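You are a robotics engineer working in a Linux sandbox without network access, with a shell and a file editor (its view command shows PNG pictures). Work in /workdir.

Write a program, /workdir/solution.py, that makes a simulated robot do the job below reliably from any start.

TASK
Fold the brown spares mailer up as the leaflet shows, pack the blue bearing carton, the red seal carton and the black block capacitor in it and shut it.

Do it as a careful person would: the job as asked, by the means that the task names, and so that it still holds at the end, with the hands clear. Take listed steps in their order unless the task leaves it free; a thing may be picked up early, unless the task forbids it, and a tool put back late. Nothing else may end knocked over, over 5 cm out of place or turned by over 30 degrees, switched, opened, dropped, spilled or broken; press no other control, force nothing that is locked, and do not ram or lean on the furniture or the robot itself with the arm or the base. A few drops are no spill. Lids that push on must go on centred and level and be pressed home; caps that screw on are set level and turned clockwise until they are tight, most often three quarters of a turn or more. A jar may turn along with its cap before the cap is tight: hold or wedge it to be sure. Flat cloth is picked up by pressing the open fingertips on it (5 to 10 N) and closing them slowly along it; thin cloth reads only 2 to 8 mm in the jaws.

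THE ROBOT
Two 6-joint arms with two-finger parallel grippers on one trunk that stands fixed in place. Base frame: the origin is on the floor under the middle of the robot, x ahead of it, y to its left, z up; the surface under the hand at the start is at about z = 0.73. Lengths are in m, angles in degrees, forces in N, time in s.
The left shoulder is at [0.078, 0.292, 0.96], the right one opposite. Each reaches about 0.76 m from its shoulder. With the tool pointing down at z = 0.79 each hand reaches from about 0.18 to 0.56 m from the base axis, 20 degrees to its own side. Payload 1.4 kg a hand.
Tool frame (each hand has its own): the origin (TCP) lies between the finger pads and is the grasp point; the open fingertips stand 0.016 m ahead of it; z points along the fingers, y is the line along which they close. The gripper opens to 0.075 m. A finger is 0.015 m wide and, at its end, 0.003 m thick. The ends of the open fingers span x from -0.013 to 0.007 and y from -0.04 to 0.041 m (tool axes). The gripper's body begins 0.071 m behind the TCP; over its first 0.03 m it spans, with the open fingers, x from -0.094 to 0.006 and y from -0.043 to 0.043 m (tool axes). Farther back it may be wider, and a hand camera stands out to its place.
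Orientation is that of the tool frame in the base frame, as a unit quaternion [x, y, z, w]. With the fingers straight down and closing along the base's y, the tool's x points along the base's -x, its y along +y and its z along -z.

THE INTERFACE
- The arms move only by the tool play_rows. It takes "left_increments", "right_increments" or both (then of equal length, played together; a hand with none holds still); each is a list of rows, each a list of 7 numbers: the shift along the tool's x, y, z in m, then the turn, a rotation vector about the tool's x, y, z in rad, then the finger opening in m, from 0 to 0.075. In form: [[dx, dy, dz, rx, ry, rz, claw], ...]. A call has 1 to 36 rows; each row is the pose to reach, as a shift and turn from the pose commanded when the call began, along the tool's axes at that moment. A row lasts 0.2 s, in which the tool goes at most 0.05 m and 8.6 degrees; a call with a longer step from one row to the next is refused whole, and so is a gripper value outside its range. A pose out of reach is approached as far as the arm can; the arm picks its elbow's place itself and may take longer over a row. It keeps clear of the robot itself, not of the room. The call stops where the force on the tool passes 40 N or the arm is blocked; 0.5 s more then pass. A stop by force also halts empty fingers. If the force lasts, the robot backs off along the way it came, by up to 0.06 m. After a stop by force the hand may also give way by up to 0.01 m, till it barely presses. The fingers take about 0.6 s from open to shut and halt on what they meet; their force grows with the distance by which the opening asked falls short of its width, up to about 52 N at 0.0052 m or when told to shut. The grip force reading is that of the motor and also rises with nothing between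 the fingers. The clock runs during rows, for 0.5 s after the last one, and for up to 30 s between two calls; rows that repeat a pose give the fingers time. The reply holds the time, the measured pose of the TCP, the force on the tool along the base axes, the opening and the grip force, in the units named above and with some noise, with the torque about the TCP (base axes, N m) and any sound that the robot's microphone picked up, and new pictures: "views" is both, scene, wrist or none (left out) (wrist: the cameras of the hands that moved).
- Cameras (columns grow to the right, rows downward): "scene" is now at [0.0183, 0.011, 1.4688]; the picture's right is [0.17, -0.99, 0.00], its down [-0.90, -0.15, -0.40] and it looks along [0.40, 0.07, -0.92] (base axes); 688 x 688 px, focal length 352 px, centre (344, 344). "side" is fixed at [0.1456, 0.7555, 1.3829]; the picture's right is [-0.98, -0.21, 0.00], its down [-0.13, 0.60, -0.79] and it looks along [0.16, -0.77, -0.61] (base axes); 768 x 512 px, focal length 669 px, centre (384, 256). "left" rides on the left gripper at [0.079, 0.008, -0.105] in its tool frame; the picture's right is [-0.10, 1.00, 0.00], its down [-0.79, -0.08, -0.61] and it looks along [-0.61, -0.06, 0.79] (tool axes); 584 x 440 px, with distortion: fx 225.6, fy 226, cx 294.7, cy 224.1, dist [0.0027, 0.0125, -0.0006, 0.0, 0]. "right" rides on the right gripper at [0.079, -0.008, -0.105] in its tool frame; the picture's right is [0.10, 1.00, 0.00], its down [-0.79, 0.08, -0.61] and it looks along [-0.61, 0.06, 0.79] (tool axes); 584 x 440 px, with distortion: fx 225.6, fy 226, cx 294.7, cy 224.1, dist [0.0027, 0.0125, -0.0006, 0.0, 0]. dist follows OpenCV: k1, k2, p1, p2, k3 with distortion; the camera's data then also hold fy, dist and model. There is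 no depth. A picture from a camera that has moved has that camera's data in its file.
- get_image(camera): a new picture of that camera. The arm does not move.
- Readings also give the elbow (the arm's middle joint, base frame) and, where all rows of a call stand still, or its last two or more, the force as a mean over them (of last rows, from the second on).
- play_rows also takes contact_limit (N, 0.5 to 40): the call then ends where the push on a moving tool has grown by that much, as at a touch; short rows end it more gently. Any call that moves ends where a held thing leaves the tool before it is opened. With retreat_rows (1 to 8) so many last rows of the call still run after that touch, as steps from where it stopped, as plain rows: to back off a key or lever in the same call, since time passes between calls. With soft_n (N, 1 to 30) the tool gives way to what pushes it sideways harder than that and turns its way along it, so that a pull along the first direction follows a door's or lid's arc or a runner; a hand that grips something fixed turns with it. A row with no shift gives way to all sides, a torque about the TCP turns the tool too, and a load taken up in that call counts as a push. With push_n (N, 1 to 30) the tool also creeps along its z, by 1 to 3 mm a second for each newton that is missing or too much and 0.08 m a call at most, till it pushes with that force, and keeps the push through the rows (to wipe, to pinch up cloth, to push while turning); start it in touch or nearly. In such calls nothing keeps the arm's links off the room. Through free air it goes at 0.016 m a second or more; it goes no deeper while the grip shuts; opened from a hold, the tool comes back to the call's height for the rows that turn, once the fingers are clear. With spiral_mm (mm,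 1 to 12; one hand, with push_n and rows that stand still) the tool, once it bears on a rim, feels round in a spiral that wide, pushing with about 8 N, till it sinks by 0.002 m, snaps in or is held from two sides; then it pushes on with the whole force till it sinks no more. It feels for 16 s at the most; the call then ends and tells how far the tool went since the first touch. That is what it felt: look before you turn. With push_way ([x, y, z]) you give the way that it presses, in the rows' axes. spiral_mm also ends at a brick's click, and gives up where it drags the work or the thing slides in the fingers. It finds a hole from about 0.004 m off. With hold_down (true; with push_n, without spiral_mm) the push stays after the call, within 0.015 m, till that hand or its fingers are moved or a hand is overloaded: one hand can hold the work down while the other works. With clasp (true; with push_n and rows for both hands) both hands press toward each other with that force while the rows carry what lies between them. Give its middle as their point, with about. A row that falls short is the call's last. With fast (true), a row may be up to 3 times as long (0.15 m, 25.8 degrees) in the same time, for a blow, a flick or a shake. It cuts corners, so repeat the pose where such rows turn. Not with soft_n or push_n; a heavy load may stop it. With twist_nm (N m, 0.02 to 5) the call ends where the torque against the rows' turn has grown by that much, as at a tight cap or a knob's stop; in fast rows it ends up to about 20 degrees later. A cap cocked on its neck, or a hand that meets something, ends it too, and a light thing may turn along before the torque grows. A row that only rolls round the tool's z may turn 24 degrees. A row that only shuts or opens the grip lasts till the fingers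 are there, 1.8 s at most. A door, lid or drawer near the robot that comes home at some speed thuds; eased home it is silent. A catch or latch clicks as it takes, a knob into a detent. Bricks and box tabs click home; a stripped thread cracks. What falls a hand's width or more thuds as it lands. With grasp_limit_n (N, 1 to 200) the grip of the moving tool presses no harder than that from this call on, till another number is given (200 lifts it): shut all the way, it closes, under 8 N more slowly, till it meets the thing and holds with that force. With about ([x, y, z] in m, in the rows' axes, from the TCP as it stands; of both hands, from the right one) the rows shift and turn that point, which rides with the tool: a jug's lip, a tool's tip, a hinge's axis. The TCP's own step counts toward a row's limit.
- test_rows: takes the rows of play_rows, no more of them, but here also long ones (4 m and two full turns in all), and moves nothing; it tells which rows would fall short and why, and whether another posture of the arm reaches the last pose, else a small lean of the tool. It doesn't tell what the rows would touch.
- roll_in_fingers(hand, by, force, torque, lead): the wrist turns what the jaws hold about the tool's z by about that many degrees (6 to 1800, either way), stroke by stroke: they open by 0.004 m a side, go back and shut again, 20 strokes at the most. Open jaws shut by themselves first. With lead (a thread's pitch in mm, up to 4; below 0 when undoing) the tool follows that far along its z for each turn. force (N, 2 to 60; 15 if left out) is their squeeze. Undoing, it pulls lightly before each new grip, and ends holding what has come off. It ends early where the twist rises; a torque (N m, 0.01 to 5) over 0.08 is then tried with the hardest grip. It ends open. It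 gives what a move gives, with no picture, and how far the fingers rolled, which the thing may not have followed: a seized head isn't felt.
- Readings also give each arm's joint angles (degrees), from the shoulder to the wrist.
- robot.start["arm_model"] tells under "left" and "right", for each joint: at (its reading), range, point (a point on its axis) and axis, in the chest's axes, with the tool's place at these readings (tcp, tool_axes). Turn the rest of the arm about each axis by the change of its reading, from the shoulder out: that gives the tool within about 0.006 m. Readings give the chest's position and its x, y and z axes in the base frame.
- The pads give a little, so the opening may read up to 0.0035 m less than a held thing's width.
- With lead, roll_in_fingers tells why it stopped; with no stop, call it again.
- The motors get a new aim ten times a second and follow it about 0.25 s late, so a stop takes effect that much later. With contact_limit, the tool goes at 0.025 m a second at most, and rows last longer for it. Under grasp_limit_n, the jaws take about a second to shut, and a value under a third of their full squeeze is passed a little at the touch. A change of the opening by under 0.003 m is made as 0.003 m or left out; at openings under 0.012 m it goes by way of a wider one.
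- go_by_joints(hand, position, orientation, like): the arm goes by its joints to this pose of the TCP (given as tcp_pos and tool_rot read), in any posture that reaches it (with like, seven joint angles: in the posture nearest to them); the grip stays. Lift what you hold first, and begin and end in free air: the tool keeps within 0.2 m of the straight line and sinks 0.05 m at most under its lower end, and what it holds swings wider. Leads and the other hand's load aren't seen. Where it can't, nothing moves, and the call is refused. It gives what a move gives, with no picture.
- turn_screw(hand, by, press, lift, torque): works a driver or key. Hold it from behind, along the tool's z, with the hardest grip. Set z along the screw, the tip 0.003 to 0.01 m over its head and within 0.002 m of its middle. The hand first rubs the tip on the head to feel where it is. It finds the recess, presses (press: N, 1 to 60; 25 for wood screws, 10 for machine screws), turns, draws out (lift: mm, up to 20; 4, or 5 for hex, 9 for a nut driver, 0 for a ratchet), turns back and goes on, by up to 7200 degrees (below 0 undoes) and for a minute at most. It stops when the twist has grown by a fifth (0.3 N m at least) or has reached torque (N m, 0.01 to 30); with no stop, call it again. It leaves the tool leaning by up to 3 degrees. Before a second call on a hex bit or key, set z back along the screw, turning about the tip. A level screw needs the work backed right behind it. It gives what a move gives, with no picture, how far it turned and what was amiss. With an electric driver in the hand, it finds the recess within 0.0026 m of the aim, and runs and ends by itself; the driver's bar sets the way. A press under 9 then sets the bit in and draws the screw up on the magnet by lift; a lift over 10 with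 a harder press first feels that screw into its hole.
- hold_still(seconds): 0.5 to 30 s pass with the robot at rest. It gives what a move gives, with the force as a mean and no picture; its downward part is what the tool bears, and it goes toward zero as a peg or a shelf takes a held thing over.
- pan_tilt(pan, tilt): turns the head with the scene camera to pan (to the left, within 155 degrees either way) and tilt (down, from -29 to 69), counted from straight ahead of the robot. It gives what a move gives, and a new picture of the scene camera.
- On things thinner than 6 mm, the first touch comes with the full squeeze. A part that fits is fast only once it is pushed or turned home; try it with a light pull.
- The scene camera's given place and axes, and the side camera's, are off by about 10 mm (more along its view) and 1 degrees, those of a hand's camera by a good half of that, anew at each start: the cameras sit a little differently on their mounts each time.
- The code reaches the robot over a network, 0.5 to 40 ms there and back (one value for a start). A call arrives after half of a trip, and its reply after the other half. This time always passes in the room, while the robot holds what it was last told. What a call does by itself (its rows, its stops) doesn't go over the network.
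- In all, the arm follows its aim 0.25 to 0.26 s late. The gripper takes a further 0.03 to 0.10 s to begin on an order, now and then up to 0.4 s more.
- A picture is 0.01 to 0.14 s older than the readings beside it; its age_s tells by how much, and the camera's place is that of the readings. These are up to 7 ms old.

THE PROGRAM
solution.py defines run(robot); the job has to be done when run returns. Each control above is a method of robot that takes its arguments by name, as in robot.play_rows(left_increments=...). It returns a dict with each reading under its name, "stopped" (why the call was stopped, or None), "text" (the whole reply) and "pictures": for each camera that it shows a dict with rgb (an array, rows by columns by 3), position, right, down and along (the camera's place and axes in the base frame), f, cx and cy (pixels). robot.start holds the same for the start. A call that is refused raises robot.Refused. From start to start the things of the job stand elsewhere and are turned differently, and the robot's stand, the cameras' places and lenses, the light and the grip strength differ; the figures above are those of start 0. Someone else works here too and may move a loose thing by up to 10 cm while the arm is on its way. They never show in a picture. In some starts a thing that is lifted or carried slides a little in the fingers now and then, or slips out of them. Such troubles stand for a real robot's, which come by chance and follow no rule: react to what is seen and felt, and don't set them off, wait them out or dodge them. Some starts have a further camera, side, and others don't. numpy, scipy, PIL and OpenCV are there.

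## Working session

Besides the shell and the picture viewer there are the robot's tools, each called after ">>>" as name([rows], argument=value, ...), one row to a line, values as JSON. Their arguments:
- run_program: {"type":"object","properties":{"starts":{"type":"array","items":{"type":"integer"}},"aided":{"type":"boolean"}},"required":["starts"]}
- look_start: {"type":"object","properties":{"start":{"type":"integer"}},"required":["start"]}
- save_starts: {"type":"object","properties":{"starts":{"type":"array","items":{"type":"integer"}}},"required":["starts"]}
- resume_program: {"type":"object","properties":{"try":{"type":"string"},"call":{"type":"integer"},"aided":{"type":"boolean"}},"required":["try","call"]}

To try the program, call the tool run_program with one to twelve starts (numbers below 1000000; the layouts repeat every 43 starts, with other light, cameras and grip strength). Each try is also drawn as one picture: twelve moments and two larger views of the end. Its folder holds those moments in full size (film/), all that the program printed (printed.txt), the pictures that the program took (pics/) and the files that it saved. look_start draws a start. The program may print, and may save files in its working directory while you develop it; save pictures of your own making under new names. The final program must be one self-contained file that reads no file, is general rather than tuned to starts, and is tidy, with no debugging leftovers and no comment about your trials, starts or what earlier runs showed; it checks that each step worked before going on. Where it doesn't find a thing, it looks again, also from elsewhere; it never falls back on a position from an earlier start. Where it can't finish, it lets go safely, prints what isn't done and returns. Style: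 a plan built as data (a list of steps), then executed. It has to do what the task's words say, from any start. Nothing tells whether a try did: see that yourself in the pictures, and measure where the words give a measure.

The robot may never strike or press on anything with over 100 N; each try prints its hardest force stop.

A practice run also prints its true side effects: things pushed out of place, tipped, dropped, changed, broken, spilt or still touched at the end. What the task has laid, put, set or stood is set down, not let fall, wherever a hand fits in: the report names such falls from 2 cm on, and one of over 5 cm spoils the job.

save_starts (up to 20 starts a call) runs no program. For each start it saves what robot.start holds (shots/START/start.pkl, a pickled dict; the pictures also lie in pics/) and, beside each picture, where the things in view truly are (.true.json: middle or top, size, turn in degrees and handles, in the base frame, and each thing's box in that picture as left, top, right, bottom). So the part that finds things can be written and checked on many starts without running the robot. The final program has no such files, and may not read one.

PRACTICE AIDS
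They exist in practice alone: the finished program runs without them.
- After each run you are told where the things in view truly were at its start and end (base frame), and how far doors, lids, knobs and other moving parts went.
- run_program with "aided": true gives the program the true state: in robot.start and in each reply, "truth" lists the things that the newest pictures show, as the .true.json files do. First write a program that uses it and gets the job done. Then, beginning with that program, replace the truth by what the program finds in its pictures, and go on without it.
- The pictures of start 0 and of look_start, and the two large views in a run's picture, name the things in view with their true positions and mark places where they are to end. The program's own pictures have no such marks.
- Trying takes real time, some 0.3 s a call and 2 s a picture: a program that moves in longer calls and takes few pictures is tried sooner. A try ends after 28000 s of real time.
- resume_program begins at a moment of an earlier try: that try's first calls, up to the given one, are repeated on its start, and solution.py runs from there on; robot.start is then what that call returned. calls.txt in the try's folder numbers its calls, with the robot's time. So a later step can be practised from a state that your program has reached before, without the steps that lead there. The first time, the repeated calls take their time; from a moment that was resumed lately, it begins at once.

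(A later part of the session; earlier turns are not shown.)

>>> resume_program(try="034_start29", call=157, aided=true)

```text
start 29: the program ran to its end; ended at 389 s after 26 calls; force stops 0; side effects: pk mailer front is still touched; picture: runs/035_start29/film.png
truly, at the start (base frame, m): brown spares mailer middle [0.42, -0.002, 0.731], turned -89.0 degrees; blue bearing carton middle [0.528, 0.243, 0.738], turned 72.0 degrees; brown spares mailer inside top [0.424, -0.002, 0.733], turned -89.0 degrees; red seal carton middle [0.53, 0.33, 0.74], turned -118.0 degrees; black block capacitor middle [0.648, -0.285, 0.739], turned 131.0 degrees; brown spares mailer right front ear middle [0.341, -0.116, 0.731], turned to -0.0 degrees (shut 90.0, open 0.0); brown spares mailer right wall top middle [0.424, -0.161, 0.731], turned to -0.0 degrees (shut 90.0, open 0.0); brown spares mailer right outer wall middle [0.423, -0.127, 0.731], turned to -0.0 degrees (shut 90.0, open 0.0); brown spares mailer right inner wall middle [0.425, -0.195, 0.731], turned to -0.0 degrees (shut 90.0, open 0.0); brown spares mailer right back ear middle [0.504, -0.112, 0.731], turned to 0.0 degrees (shut 90.0, open 0.0); brown spares mailer front wall middle [0.337, -0.004, 0.731], turned to 0.0 degrees (shut 90.0, open 0.0); brown spares mailer back wall middle [0.503, 0.001, 0.731], turned to -0.0 degrees (shut 90.0, open 0.0); brown spares mailer right lid wing middle [0.587, -0.102, 0.731], turned to 0.0 degrees (shut 90.0, open 0.0); large former block middle [0.42, 0.49, 0.736], turned -8.0 degrees; brown spares mailer left front ear middle [0.335, 0.109, 0.731], turned to -0.0 degrees (shut 90.0, open 0.0); brown spares mailer lid middle [0.584,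 0.003, 0.731], turned to -0.0 degrees (shut 90.0, open 0.0)
truly, at the end (base frame, m): brown spares mailer middle [0.383, -0.004, 0.732], turned -93.0 degrees; blue bearing carton middle [0.528, 0.243, 0.738], turned 72.0 degrees; brown spares mailer inside top [0.387, -0.004, 0.733], turned -93.0 degrees; red seal carton middle [0.53, 0.33, 0.74], turned -118.0 degrees; black block capacitor middle [0.648, -0.285, 0.739], turned 131.0 degrees; brown spares mailer right front ear middle [0.349, -0.099, 0.762], turned to 73.3 degrees (shut 90.0, open 0.0); brown spares mailer left back ear middle [0.429, 0.091, 0.767], turned to 71.7 degrees (shut 90.0, open 0.0); brown spares mailer front wall middle [0.332, -0.001, 0.763], turned to 90.0 degrees (shut 90.0, open 0.0); brown spares mailer left lid wing middle [0.47, 0.096, 0.84], turned to 17.3 degrees (shut 90.0, open 0.0); brown spares mailer right outer wall middle [0.377, -0.129, 0.732], turned to 0.0 degrees (shut 90.0, open 0.0); brown spares mailer back wall middle [0.445, -0.007, 0.761], turned to 71.0 degrees (shut 90.0, open 0.0); brown spares mailer right back ear middle [0.42, -0.103, 0.767], turned to 69.0 degrees (shut 90.0, open 0.0); brown spares mailer left outer wall middle [0.389, 0.121, 0.732], turned to 0.0 degrees (shut 90.0, open 0.0); brown spares mailer lid middle [0.472, -0.008, 0.838], turned to -0.3 degrees (shut 90.0, open 0.0); brown spares mailer right wall top middle [0.376, -0.163, 0.732], turned to 1.0 degrees (shut 90.0, open 0.0); brown spares mailer left wall top middle [0.391, 0.156, 0.732], turned to 0.0 degrees (shut 90.0, open 0.0)
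truly, parts that move: brown spares mailer right front ear turns from 90 (shut) to 0 (open) degrees: -0 at the start, -5.1 to 145.5 on the way, 73.3 at the end; brown spares mailer right wall top turns from 90 (shut) to 0 (open) degrees: -0 at the start, -0 to 1.1 on the way, 1 at the end; brown spares mailer right outer wall turns from 90 (shut) to 0 (open) degrees: -0 at the start, -0 to 0.7 on the way, 0 at the end; brown spares mailer right inner wall turns from 90 (shut) to 0 (open) degrees: -0 at the start, -0 to -0 on the way, -0 at the end; brown spares mailer right back ear turns from 90 (shut) to 0 (open) degrees: 0 at the start, 0 to 139 on the way, 69 at the end; brown spares mailer front wall turns from 90 (shut) to 0 (open) degrees: 0 at the start, -38.1 to 90.2 on the way, 90 at the end; brown spares mailer back wall turns from 90 (shut) to 0 (open) degrees: -0 at the start, -0.2 to 140 on the way, 71 at the end; brown spares mailer right lid wing turns from 90 (shut) to 0 (open) degrees: 0 at the start, 0 to 0.3 on the way, 0.3 at the end
160 behind f=89 b=54 efl=80 ebl=72 efr=73 ebr=69 wl=3 | 0.39 -0.003 0.731 -95.0 0 | l[-83  99  25][-9  3  3] r[ 52 -55  30][ 2 -1 14] 
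162 push 70 f=90 b=64 efl=80 ebl=72 efr=73 ebr=69 wl=10 | 0.391 -0.006 0.731 -97.0 0 | l[-82  76  35][-11   5   2] r[ 53 -55  30][ 4 -2 18] 
164   rest f=90 b=54 efl=80 ebl=72 efr=73 ebr=69 wl=3 | 0.394 -0.01 0.732 -99.0 0 | l[-84  95  22][-6 -2  0] r[ 52 -57  30][ 4  0 16] 
166 push 85 f=90 b=64 efl=80 ebl=72 efr=73 ebr=69 wl=14 | 0.394 -0.01 0.731 -99.0 0 | l[-81  75  34][-14   6   3] r[ 52 -56  30][ 5 -1 19] 
168   rest f=90 b=38 efl=80 ebl=72 efr=73 ebr=69 wl=35 | 0.394 -0.011 0.731 -100.0 0 | l[-78  99  22][-5 -2  0] r[ 52 -56  30][ 3 -1 18] 
170 push 100 f=90 b=56 efl=80 ebl=72 efr=73 ebr=69 lid=-11 wl=38 | 0.39 -0.009 0.731 -97.0 0 | l[-76  83  32][-8  9  2] r[ 52 -56  30][ 5 -2 20] 
172   rest f=90 b=45 efl=80 ebl=72 efr=73 ebr=69 lid=-3 wl=36 | 0.39 -0.009 0.732 -97.0 0 | l[-75  99  19][-2 -3 -1] r[ 52 -56  30][ 5 -2 20] 
175 push 100 f=90 b=90 efl=80 ebl=72 efr=73 ebr=69 wl=17 | 0.387 -0.007 0.732 -95.0 0 | l[-71  60  33][-1  1  0] r[ 52 -55  30][ 4 -2 19] 
177   rest f=90 b=71 efl=80 ebl=72 efr=73 ebr=69 wl=17 | 0.387 -0.007 0.731 -95.0 0 | l[-72 101  22][ 0 -2  1] r[ 52 -55  29][ 4 -2 20] 
179 push 120 f=90 b=93 efl=80 ebl=72 efr=73 ebr=69 wl=17 | 0.383 -0.004 0.732 -93.0 0 | l[-70  57  31][-3  6  1] r[ 52 -54  30][ 4 -2 21] 
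181   rest f=90 b=71 efl=80 ebl=72 efr=73 ebr=69 wl=17 | 0.383 -0.004 0.731 -93.0 0 | l[-72 100  23][ 0 -1  1] r[ 52 -54  30][ 4 -3 20] 
183 later f=90 b=71 efl=80 ebl=72 efr=73 ebr=69 wl=17 | 0.383 -0.004 0.732 -93.0 0 | l[-72 101  23][ 1 -1  1] r[ 52 -54  30][ 4 -1 20]
```

```bash
cd /workdir; ls; ls dev tools runs; wc -l dev/*.py tools/*.py; cat dev/lib0.py
```

```text
dev
pics
runs
shots
solution.py
start0
tools
dev:
e1.py
e10.py
e11.py
e12.py
e13.py
e14.py
e15.py
e16.py
e17.py
e18.py
e19.py
e2.py
e20.py
e3.py
e4.py
e5.py
e6.py
e7.py
e8.py
e9.py
kin.py
lib0.py
st.py

runs:
004_start5
005_start5
006_start9
007_start9
008_start29
009_start29
010_start29
011_start29
012_start29
013_start29
014_start0
015_start29
016_start29
017_start29
018_start29
019_start29
020_start29
021_start29
022_start29
023_start29
024_start29
025_start29
026_start29
027_start29
028_start29
029_start29
030_start29
031_start29
032_start29
033_start29
034_start29
035_start29

tools:
geo.py
search.py
sheet.py
sim.py
tr.py
   17 dev/e1.py
   31 dev/e10.py
   31 dev/e11.py
   21 dev/e12.py
   34 dev/e13.py
   27 dev/e14.py
   19 dev/e15.py
    7 dev/e16.py
    7 dev/e17.py
    8 dev/e18.py
    5 dev/e19.py
   22 dev/e2.py
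    9 dev/e20.py
   29 dev/e3.py
   41 dev/e4.py
   14 dev/e5.py
   42 dev/e6.py
   37 dev/e7.py
   36 dev/e8.py
   41 dev/e9.py
   44 dev/kin.py
   83 dev/lib0.py
   92 dev/st.py
  112 tools/geo.py
   30 tools/search.py
   13 tools/sheet.py
  111 tools/sim.py
   16 tools/tr.py
  979 total
import numpy as np, os, sys, time, pickle
from scipy.spatial.transform import Rotation as Rot
np.set_printoptions(precision=4,suppress=True,linewidth=200)
def rx(a): return Rot.from_euler('x',a,degrees=True).as_matrix()
def ry(a): return Rot.from_euler('y',a,degrees=True).as_matrix()
def rz(a): return Rot.from_euler('z',a,degrees=True).as_matrix()
def pose(R=np.eye(3),p=(0,0,0)):
    T=np.eye(4);T[:3,:3]=R;T[:3,3]=p;return T
inv=np.linalg.inv
DOWN=np.diag([-1.,1,-1])
TIP=np.array([0,0,0.016])
def tip_pose(R,p): return pose(R,np.array(p)-R@TIP)
class Bot:
    def __init__(s,robot):
        s.robot=robot; s.r=robot.start; s.log=[]; s.n=0
        s.cmd={h:s.meas(h) for h in('left','right')}
        s.claw={h:min(0.075,s.r[h+'_opening']) for h in s.cmd}
        s.truth={}
        s.note()
    def note(s):
        if 'truth' in s.r: s.truth={t['name'].replace('brown spares mailer','m'):t for t in s.r['truth']}
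    def meas(s,h): return pose(Rot.from_quat(s.r[h+'_tool_rot']).as_matrix(),s.r[h+'_tcp_pos'])
    def tip(s,h): return (s.meas(h)@[*TIP,1])[:3]
    def call(s,name,**kw):
        new=getattr(s.robot,name)(**kw); s.r={**s.r,**new} if name=='get_image' else new; s.n+=1; s.note()
        [print('  >>',k,v) for k,v in s.r.items() if not any(q in k for q in('left_','right_','chest','head','joints allow','truth','text','pictures','stopped','taken','stops so','arm_model')) and k!='t']
        s.log.append((name,{k:v for k,v in kw.items()},{k:v for k,v in s.r.items() if k not in('pictures',)},{h:T.copy() for h,T in s.cmd.items()}))
        s.save(); return s.r
    def move(s,left=None,right=None,v=0.15,w=35,hold=0,**kw):
        paths={h:p for h,p in(('left',left),('right',right)) if p is not None}
        paths={h:([p] if not isinstance(p,list) else p) for h,p in paths.items()}
        paths={h:[(q if isinstance(q,tuple) else (q,None)) for q in p] for h,p in paths.items()}
        N=max(len(p) for p in paths.values()); seq={h:[] for h in paths}
        cur={h:(s.cmd[h],s.claw[h]) for h in paths}
        for i in range(N):
            n=1;seg={}
            for h,p in paths.items():
                T,c=p[min(i,len(p)-1)]; A,c0=cur[h]
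                if T is None:T=A
                if c is None:c=c0
                d=T[:3,3]-A[:3,3]; rv=Rot.from_matrix(A[:3,:3].T@T[:3,:3]).as_rotvec()
                n=max(n,int(np.ceil(np.linalg.norm(d)/(v*.2)-1e-6)),int(np.ceil(np.degrees(np.linalg.norm(rv))/(w*.2)-1e-6)))
                seg[h]=(A,d,rv,c0,c); cur[h]=(T,c)
            for h,(A,d,rv,c0,c) in seg.items():
                for k in range(1,n+1): seq[h].append((pose(A[:3,:3]@Rot.from_rotvec(rv*k/n).as_matrix(),A[:3,3]+d*k/n),c0+(c-c0)*k/n))
        for h in seq: seq[h]+= [seq[h][-1]]*hold
        L=len(next(iter(seq.values()))); views=kw.pop('views',None)
        for a in range(0,L,36):
            args=dict(kw)
            for h in seq:
                I=inv(s.cmd[h]); rows=[]
                for T,c in seq[h][a:a+36]:
                    D=I@T; rows.append([*map(float,D[:3,3]),*map(float,Rot.from_matrix(D[:3,:3]).as_rotvec()),float(np.clip(c,0,.075))])
                args[h+'_increments']=rows; s.cmd[h],s.claw[h]=seq[h][a:a+36][-1]
            if views and a+36>=L: args['views']=views
            s.call('play_rows',**args)
            far=[(k,v) for k,v in s.r.items() if 'out of reach' in k]
            if s.r['stopped'] or far:
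                print('STOP',s.r['stopped'],far)
                for h in seq: s.cmd[h]=s.meas(h)
                break
        return s.r
    def show(s,h,tag=''):
        M=s.meas(h);C=s.cmd[h]
        print(f"{s.n} t{s.r['t']} {tag} {h[0]} tip",(s.tip(h)*1000).round(1),'err',((M[:3,3]-C[:3,3])*1000).round(1),np.degrees(Rot.from_matrix(M[:3,:3]@C[:3,:3].T).as_rotvec()).round(1),'F',s.r[h+'_force'],'op',s.r[h+'_opening'])
    def angles(s):
        print('   ',{n[2:]:t['now'] for n,t in s.truth.items() if 'now' in t and abs(t['now'])>.4}, (s.truth['m']['centre'],s.truth['m']['yaw'],s.truth['m']['tilt']) if 'm' in s.truth else '')
    def box(s):
        m=s.truth['m']; return pose(rz(m['yaw']),[*m['centre'][:2],0.73])
    def save(s): pickle.dump((s.log,s.cmd,s.claw),open('log.pkl','wb'))
def unit(v): v=np.array(v,float); return v/np.linalg.norm(v)
def frame(z,x):
    z=unit(z); x=np.array(x,float); x=unit(x-z*(x@z)); return np.column_stack([x,np.cross(z,x),z])
def sind(a): return np.sin(np.radians(a))
def cosd(a): return np.cos(np.radians(a))
def tp(B,p,z,x): return B@tip_pose(frame(z,x),np.array(p)/1e3)
def resumed(robot,run,n):
    b=Bot(robot); log=pickle.load(open(f'/workdir/runs/{run}/log.pkl','rb'))[0][:n]; b.cmd=log[-1][3]; b.log=log; b.n=n
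    for name,kw,r,c in log:
        for h in b.claw:
            if h+'_increments' in kw: b.claw[h]=kw[h+'_increments'][-1][6]
        if 'truth' in r: b.truth={t['name'].replace('brown spares mailer','m'):t for t in r['truth']}
    return b
```

```bash
cd /workdir; cat dev/kin.py; cat dev/st.py; cat dev/e20.py
```

```text
SIGN={'left':1,'right':-1}
LO=np.array([-148,-88,2,-88,2,-118.]);HI=np.array([173,118,175,88,178,118.])
def ik(h,T):
    s=SIGN[h]; x,z=T[:3,0],T[:3,2]
    W=T[:3,3]-0.1663*z-0.0442*x
    d=W-np.array([0.06,0.3*s,0.96]); a=np.arctan2(d[1],d[0])
    e=np.array([np.cos(a),np.sin(a),0]); n=np.array([-np.sin(a),np.cos(a),0])
    u=np.array([z@e,z[2]]); u/=np.linalg.norm(u)+1e-12
    r,k=np.hypot(d[0],d[1])-0.02-0.0739*u[0],d[2]-0.0739*u[1]
    L=np.hypot(r,k); A,B=0.264,0.2523
    c=(L*L-A*A-B*B)/(2*A*B); el=np.arccos(np.clip(c,-1,1))
    q2=np.arctan2(r,k)-np.arctan2(B*np.sin(el),A+B*np.cos(el))
    q3=np.degrees(el)+13.76
    q4=(np.degrees(np.arctan2(u[0],u[1]))%360)-np.degrees(q2)-q3
    q5=90+s*np.degrees(np.arcsin(np.clip(z@n,-1,1)))
    a5=np.cross(n,z); a5/=np.linalg.norm(a5)+1e-12
    q6=np.degrees(np.arctan2(np.cross(a5,x)@z,a5@x))
    return np.array([-s*np.degrees(a),np.degrees(q2),q3,q4,q5,-s*q6]),L
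def fk(h,q):
    s=SIGN[h]; a=-s*q[0]; up=np.array([0,0,1.])
    e=np.array([cosd(a),sind(a),0]); n=np.cross(up,e)
    way=lambda t: sind(t)*e+cosd(t)*up
    O=np.array([0.06,0.3*s,0.96]); S=O+0.02*e; E=S+0.264*way(q[1]); J=E+0.2523*way(q[1]+q[2]-13.76)
    u=way(q[1]+q[2]+q[3]); W=J+0.0739*u; a5=np.cross(n,u)
    z=cosd(s*(q[4]-90))*u+sind(s*(q[4]-90))*n
    x=cosd(-s*q[5])*a5+sind(-s*q[5])*np.cross(z,a5)
    T=pose(np.column_stack([x,np.cross(z,x),z]),W+0.1663*z+0.0442*x)
    return T,np.array([O,S,E,J,W,W]),np.array([-s*up,n,n,n,-s*a5,-s*z])
def jac(h,q,p):
    T,P,A=fk(h,q); return np.cross(A,p-P).T,A.T
KJ=np.array([330,360,450,16,14,11.])
def press(h,T,F):
    q=ik(h,T)[0]; Jv=jac(h,q,(T@[*TIP,1])[:3])[0]
    return fk(h,q+np.degrees(Jv.T@F/KJ))[0]
def load(h,T,F,off):
    q=ik(h,T)[0]; Jv=jac(h,q,(T@[*(np.array(off)/1e3),1])[:3])[0]
    return fk(h,q+np.degrees(Jv.T@np.array(F,float)/KJ))[0]
def fp(B,p,z,x,off):
    R=frame(z,x); return B@pose(R,np.array(p)/1e3-R@np.array(off)/1e3)
def at(B,p,R,off=(0,0,16)): return B@pose(R,np.array(p)/1e3-R@np.array(off)/1e3)
def Rh(s,lean=0,az=0,roll=0):
    "s=+1 right side of the box; lean toward azimuth az (0 outward, 90 toward the robot); roll 0 = camera toward the robot, 90 = camera outward"
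    d=np.array([s*cosd(az),-sind(az),0]); ax=np.cross([0,0,1.],d)
    return Rot.from_rotvec(np.radians(lean)*ax).as_matrix()@rz(s*roll)@frame((0,0,-1),(0,-1,0))
HINGES={'f':('front wall',None,(0,-51.6),(-1,0),180),'b':('back wall',None,(0,51.6),(1,0),180),'lid':('lid','b',(0,114.5),(1,0),164),'tuck':('tuck flap','lid',(0,214),(1,0),155)}
for k,sx,n in(('l',-1,'left'),('r',1,'right')):
    for key,nm,par,x,w in(('ef','front ear','f',90,57),('eb','back ear','b',90,57),('w','lid wing','lid',82.2,91),('o','outer wall',None,93.3,103),('t','wall top','o'+k,156.3,98),('i','inner wall','t'+k,163.1,96)):
        HINGES[key+k]=(n+' '+nm,par,(sx*x,0),(0,-sx),w)
def panel(k,A):
    if k is None: return pose(p=(0,0,1.5))
    _,par,p,ax,_=HINGES[k]; R=Rot.from_rotvec(np.radians(A.get(k,0))*np.array([*ax,0.])).as_matrix(); p=np.array([*p,0.])
    return panel(par,A)@pose(R,p-R@p)
def spot(k,A,p): return (panel(k,A)@[*p,1])[:3]
def setof(q): return max(0,.62*(q-14.5))
def effort(k,A,p,rest=0):
    "force at p on panel k that holds it at A[k]"
    T=panel(k,A); _,_,h,ax,w=HINGES[k]; r=abs(np.cross([*ax,0],np.array([p[0]-h[0],p[1]-h[1],0]))[2])
    return T[:3,2]*1.43*w*np.radians(max(0,A[k]-max(rest,setof(A[k]))))/r
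HAND_OF={1:'right',-1:'left'}; K={1:'r',-1:'l'}; TIPM=(0,0,16)
class Job:
    def __init__(s,b): s.b=b; s.A={}; s.look()
    def look(s,tag=None,views='scene'):
        b=s.b
        if views: b.call('get_image',camera=views)
        s.B=b.box(); s.A.update({k:b.truth['m '+v[0]]['now'] for k,v in HINGES.items() if 'm '+v[0] in b.truth})
        if tag: s.say(tag)
    def say(s,tag):
        b=s.b; m=b.truth['m']; print(b.n,tag,' '.join(f'{k}={a:.0f}' for k,a in s.A.items() if abs(a)>2.5),'|',*np.round(m['centre'],3),m['yaw'],m['tilt'],'|',*[f'{h[0]}{s.tip(h).round(0).astype(int)}{np.round(s.B[:3,:3].T@b.r[h+"_force"]).astype(int)}' for h in SIGN],b.robot.hits() if 'Sim' in globals() else '')
        if 'Sim' in globals(): b.robot.snap()
    def tip(s,h,off=TIPM): return (inv(s.B)@s.b.meas(h)@[*np.array(off)/1e3,1])[:3]*1e3
    def T(s,h,p,R,F=None,off=TIPM):
        T=at(s.B,p,R,off); return T if F is None else load(h,T,s.B[:3,:3]@F,off)
    def go(s,h,path,**kw): return s.b.move(**{h:path},**kw)
    def park(s,h): return tip_pose(DOWN,[.27,.27*SIGN[h],.93])
    def hold_pose(s,g,a=89,F=0,up=0,r=32,tilt=0):
        p=np.array((g*(49+(r-32)*.6),-51.6-r*cosd(a),1.5+r*sind(a))); c=np.array((g*93,0,0)); Q=ry(g*tilt)
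        return s.T(HAND_OF[g],c+Q@(p-c)+[0,0,up],Q@rx(90-a)@Rh(g,36,0,90),(0,0,-F))
    def hold(s,g,F=14):
        h=HAND_OF[g]; a=max(s.A['f'],75)
        s.go(h,[(s.hold_pose(g,a,r=110),.04),s.hold_pose(g,a)]); s.go(h,(None,0.),grasp_limit_n=200)
        s.go(h,s.hold_pose(g,89,F))
    def unhold(s,g):
        h=HAND_OF[g]; s.go(h,s.hold_pose(g)); s.go(h,(None,.04)); s.go(h,[s.hold_pose(g,r=110),s.park(h)])
    def swap(s,g):
        s.hold(g,0); s.look('both'); s.unhold(-g); s.go(HAND_OF[g],s.hold_pose(g,F=14)); s.look('swapped')
    def stroke(s,h,k,p,R,angles,A=None,d=6,gain=1,**kw):
        path=[]
        for q in angles:
            Q={**s.A,**(A or {}),k:q}; path.append(s.T(h,spot(k,Q,(*p,-d)),R,gain*effort(k,Q,p,s.A[k])))
        s.go(h,path,**kw)
    def front_ear(s,g,top=150):
        h=HAND_OF[g]; k='ef'+K[g]; R=Rh(g,32,0,60); p=(g*124,-92); A=s.A
        s.go(h,[(s.T(h,spot(k,A,(*p,-30))+[0,0,70],R),0),s.T(h,spot(k,A,(*p,-22)),R)])
        s.stroke(h,k,p,R,np.linspace(10,top,9),v=.08); s.look('ear')
        s.stroke(h,k,p,R,(top-40,top-70),d=18,gain=0); s.go(h,pose(p=(0,0,.08))@s.b.cmd[h]); s.look('ear rest')
    def outer(s,g):
        h=HAND_OF[g]; o=HAND_OF[-g]; R=Rh(g,40,0,0); k=K[g]
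        s.b.move(**{o:s.hold_pose(-g,s.rest_f+8,0,60),h:[(s.T(h,(g*270,0,120),R),0),s.T(h,(g*260,0,14),R)]}); s.look('lifted')
        s.go(h,s.T(h,(g*185,0,14),R)); s.look('under')
        s.b.move(**{o:s.hold_pose(-g,88,14),h:s.T(h,(g*160,0,22),R)},v=.06); s.look('down')
        s.stroke(h,'o'+k,(g*145,0),R,(35,50),v=.08); s.look('50')
        s.stroke(h,'o'+k,(g*145,0),Rh(g,25),(70,92),v=.08); s.look('90')
    def roll(s,g,beta=25,y=-8):
        h=HAND_OF[g]; o=HAND_OF[-g]; k=K[g]; P=lambda x,z,l,w=0,b=0:s.T(h,(g*x,y,z),rx(b)@Rh(g,l),None,(0,w*g,16))
        B=s.B; s.b.move(**{o:s.hold_pose(-g,85,0,10,tilt=12),h:[(P(280,120,52),0),P(260,14,52)]}); s.look('lifted'); s.B=B
        s.go(h,P(197,14,52)); s.look('under'); s.B=B
        s.b.move(**{o:s.hold_pose(-g,89,14),h:P(192,24,52)},v=.06); s.look('down')
        for x,z,l,op,b in((178,55,52,0,0),(155,82,48,.02,.3),(122,97,35,.05,.7),(88,94,22,.075,1),(68,74,10,.075,1),(58,50,0,.075,1),(54,28,0,.075,1),(52,14,0,.075,1)):
            s.go(h,(P(x,z,l,op*500+1.5,b*beta),op),v=.08); s.look(str((x,z)))
        s.go(h,(None,0.),grasp_limit_n=200); print(s.b.r[h+'_opening']); s.look('pinched')
        s.go(h,(None,.04)); s.go(h,[P(90,90,0,0,beta),s.park(h)]); s.look('away')
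    def swing_pose(s,g,th,psi,F=(0,0,0),B=None,r=32,x=49,lean=36):
        p=np.array((g*x,51.6-103.2*cosd(th)+r*cosd(psi),1.5+103.2*sind(th)+r*sind(psi))); B=s.B if B is None else B
        return load(HAND_OF[g],at(B,p,rx(psi-90)@Rh(g,lean,0,90),TIPM),B[:3,:3]@F,TIPM)
    def back(s,g,top=140,psi=70):
        h=HAND_OF[g]; o=HAND_OF[-g]; R=rx(-10)@Rh(-g,25,0,90); B=s.B; pin=lambda z,F=None:s.T(o,(-g*55,103,z),R,F,(0,-39*g*-1,16))
        R=Rh(-g,25,0,90); pin=lambda z,F=None:s.T(o,(-g*55,143,z),R,F)
        s.go(o,[(pin(100),.075),pin(10)]); s.go(o,pin(1,(0,0,-22)),v=.02); s.look('pin')
        def Q(th,k=1,c=None):
            M=.0045*(.38*th+9) if th>15 else .0045*th; t=(M+.1)/.103; c=c or np.interp(th,(0,50,95,100,150),(0,3,3,14,10))
            return s.swing_pose(g,th,90+(psi-90)*max(0,th-90)/(top-90),k*np.array([0,t*sind(th)+c*cosd(th),t*cosd(th)-c*sind(th)]),B)
        s.go(h,[Q(q,c=2) for q in range(10,101,10)],v=.08); s.look('swing 100'); s.go(h,Q(100)); s.look('press')
        s.go(o,[at(B,(-g*75,165,40),R,TIPM),at(B,(-g*190,170,120),R,TIPM),s.park(o)]); s.look('unpinned')
        for e in (115,135,top): s.go(h,[Q(e-10),Q(e)],v=.06); s.look(f'swing {e}')
        s.go(h,[Q(q,0) for q in range(top-20,19,-20)]+[s.swing_pose(g,0,92,(0,0,0),B)],v=.1); s.look('back down'); s.Bs=B
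    def carry(s,g,x,y=0,yaw=-90,F=0):
        h=HAND_OF[g]; B=pose(rz(yaw),(x,y,.73)); s.B=s.__dict__.pop('Bs',s.B); T=inv(s.B)@s.hold_pose(g,88,0)
        s.go(h,[s.B@T,B@T]); s.B=B; s.go(h,s.hold_pose(g,88,F)); s.look('carried')
    def back_ear(s,g,top=150,ori=(52,25,0),ori2=(45,45,0)):
        h=HAND_OF[g]; k='eb'+K[g]; p=(g*124,88); A=dict(s.A); R=Rh(g,*ori)
        s.go(h,[(s.T(h,spot(k,A,(*p,-25))+[g*70,0,50],R),0),s.T(h,spot(k,A,(*p,-22)),R)]); s.look('behind')
        def Q(q,d=6,gain=1):
            W={**A,k:q,'b':A['b']+gain*np.interp(q,(0,20,60,90,150),(0,4,6,2,-6))}; u=np.clip((q-30)/90,0,1)
            return s.T(h,spot(k,W,(*p,-d)),Rh(g,*(np.array(ori)*(1-u)+u*np.array(ori2))),gain*effort(k,W,p))
        for a,e in((10,70),(90,top)): s.go(h,[Q(q) for q in range(a,e+1,20)],v=.08); s.look('ear')
        s.go(h,[Q(top-35,14,0),Q(top-70,18,0),s.T(h,(g*190,-20,90),Rh(g,*ori2))]); s.look('ear rest')
def run(robot):
    b=resumed(robot,'034_start29',157); J=Job(b); h='left'; R=Rh(-1,57,0,0)
    W=lambda a,d=9,x=-72,F=0:J.T(h,spot('b',{'b':a},(x,51.6+36,-d)),R,np.array([0,-F*sind(a),F*cosd(a)]))
    J.go(h,[J.T(h,(-230,40,90),R),J.T(h,(-200,100,30),R),J.T(h,(-72,100,24),R)]); J.look('behind')
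    for a,wait in((70,0),(85,0),(100,0),(100,10),(120,0)):
        J.go(h,[W(q,F=2) for q in np.linspace(55,a,4)],v=.06,hold=1)
        if wait: b.call('hold_still',seconds=wait)
        J.look(f'push {a}'); J.go(h,[W(a-25,14),J.T(h,(-72,100,24),R)],v=.06); J.look('  rest')
    b.call('hold_still',seconds=20); J.look('later')
```

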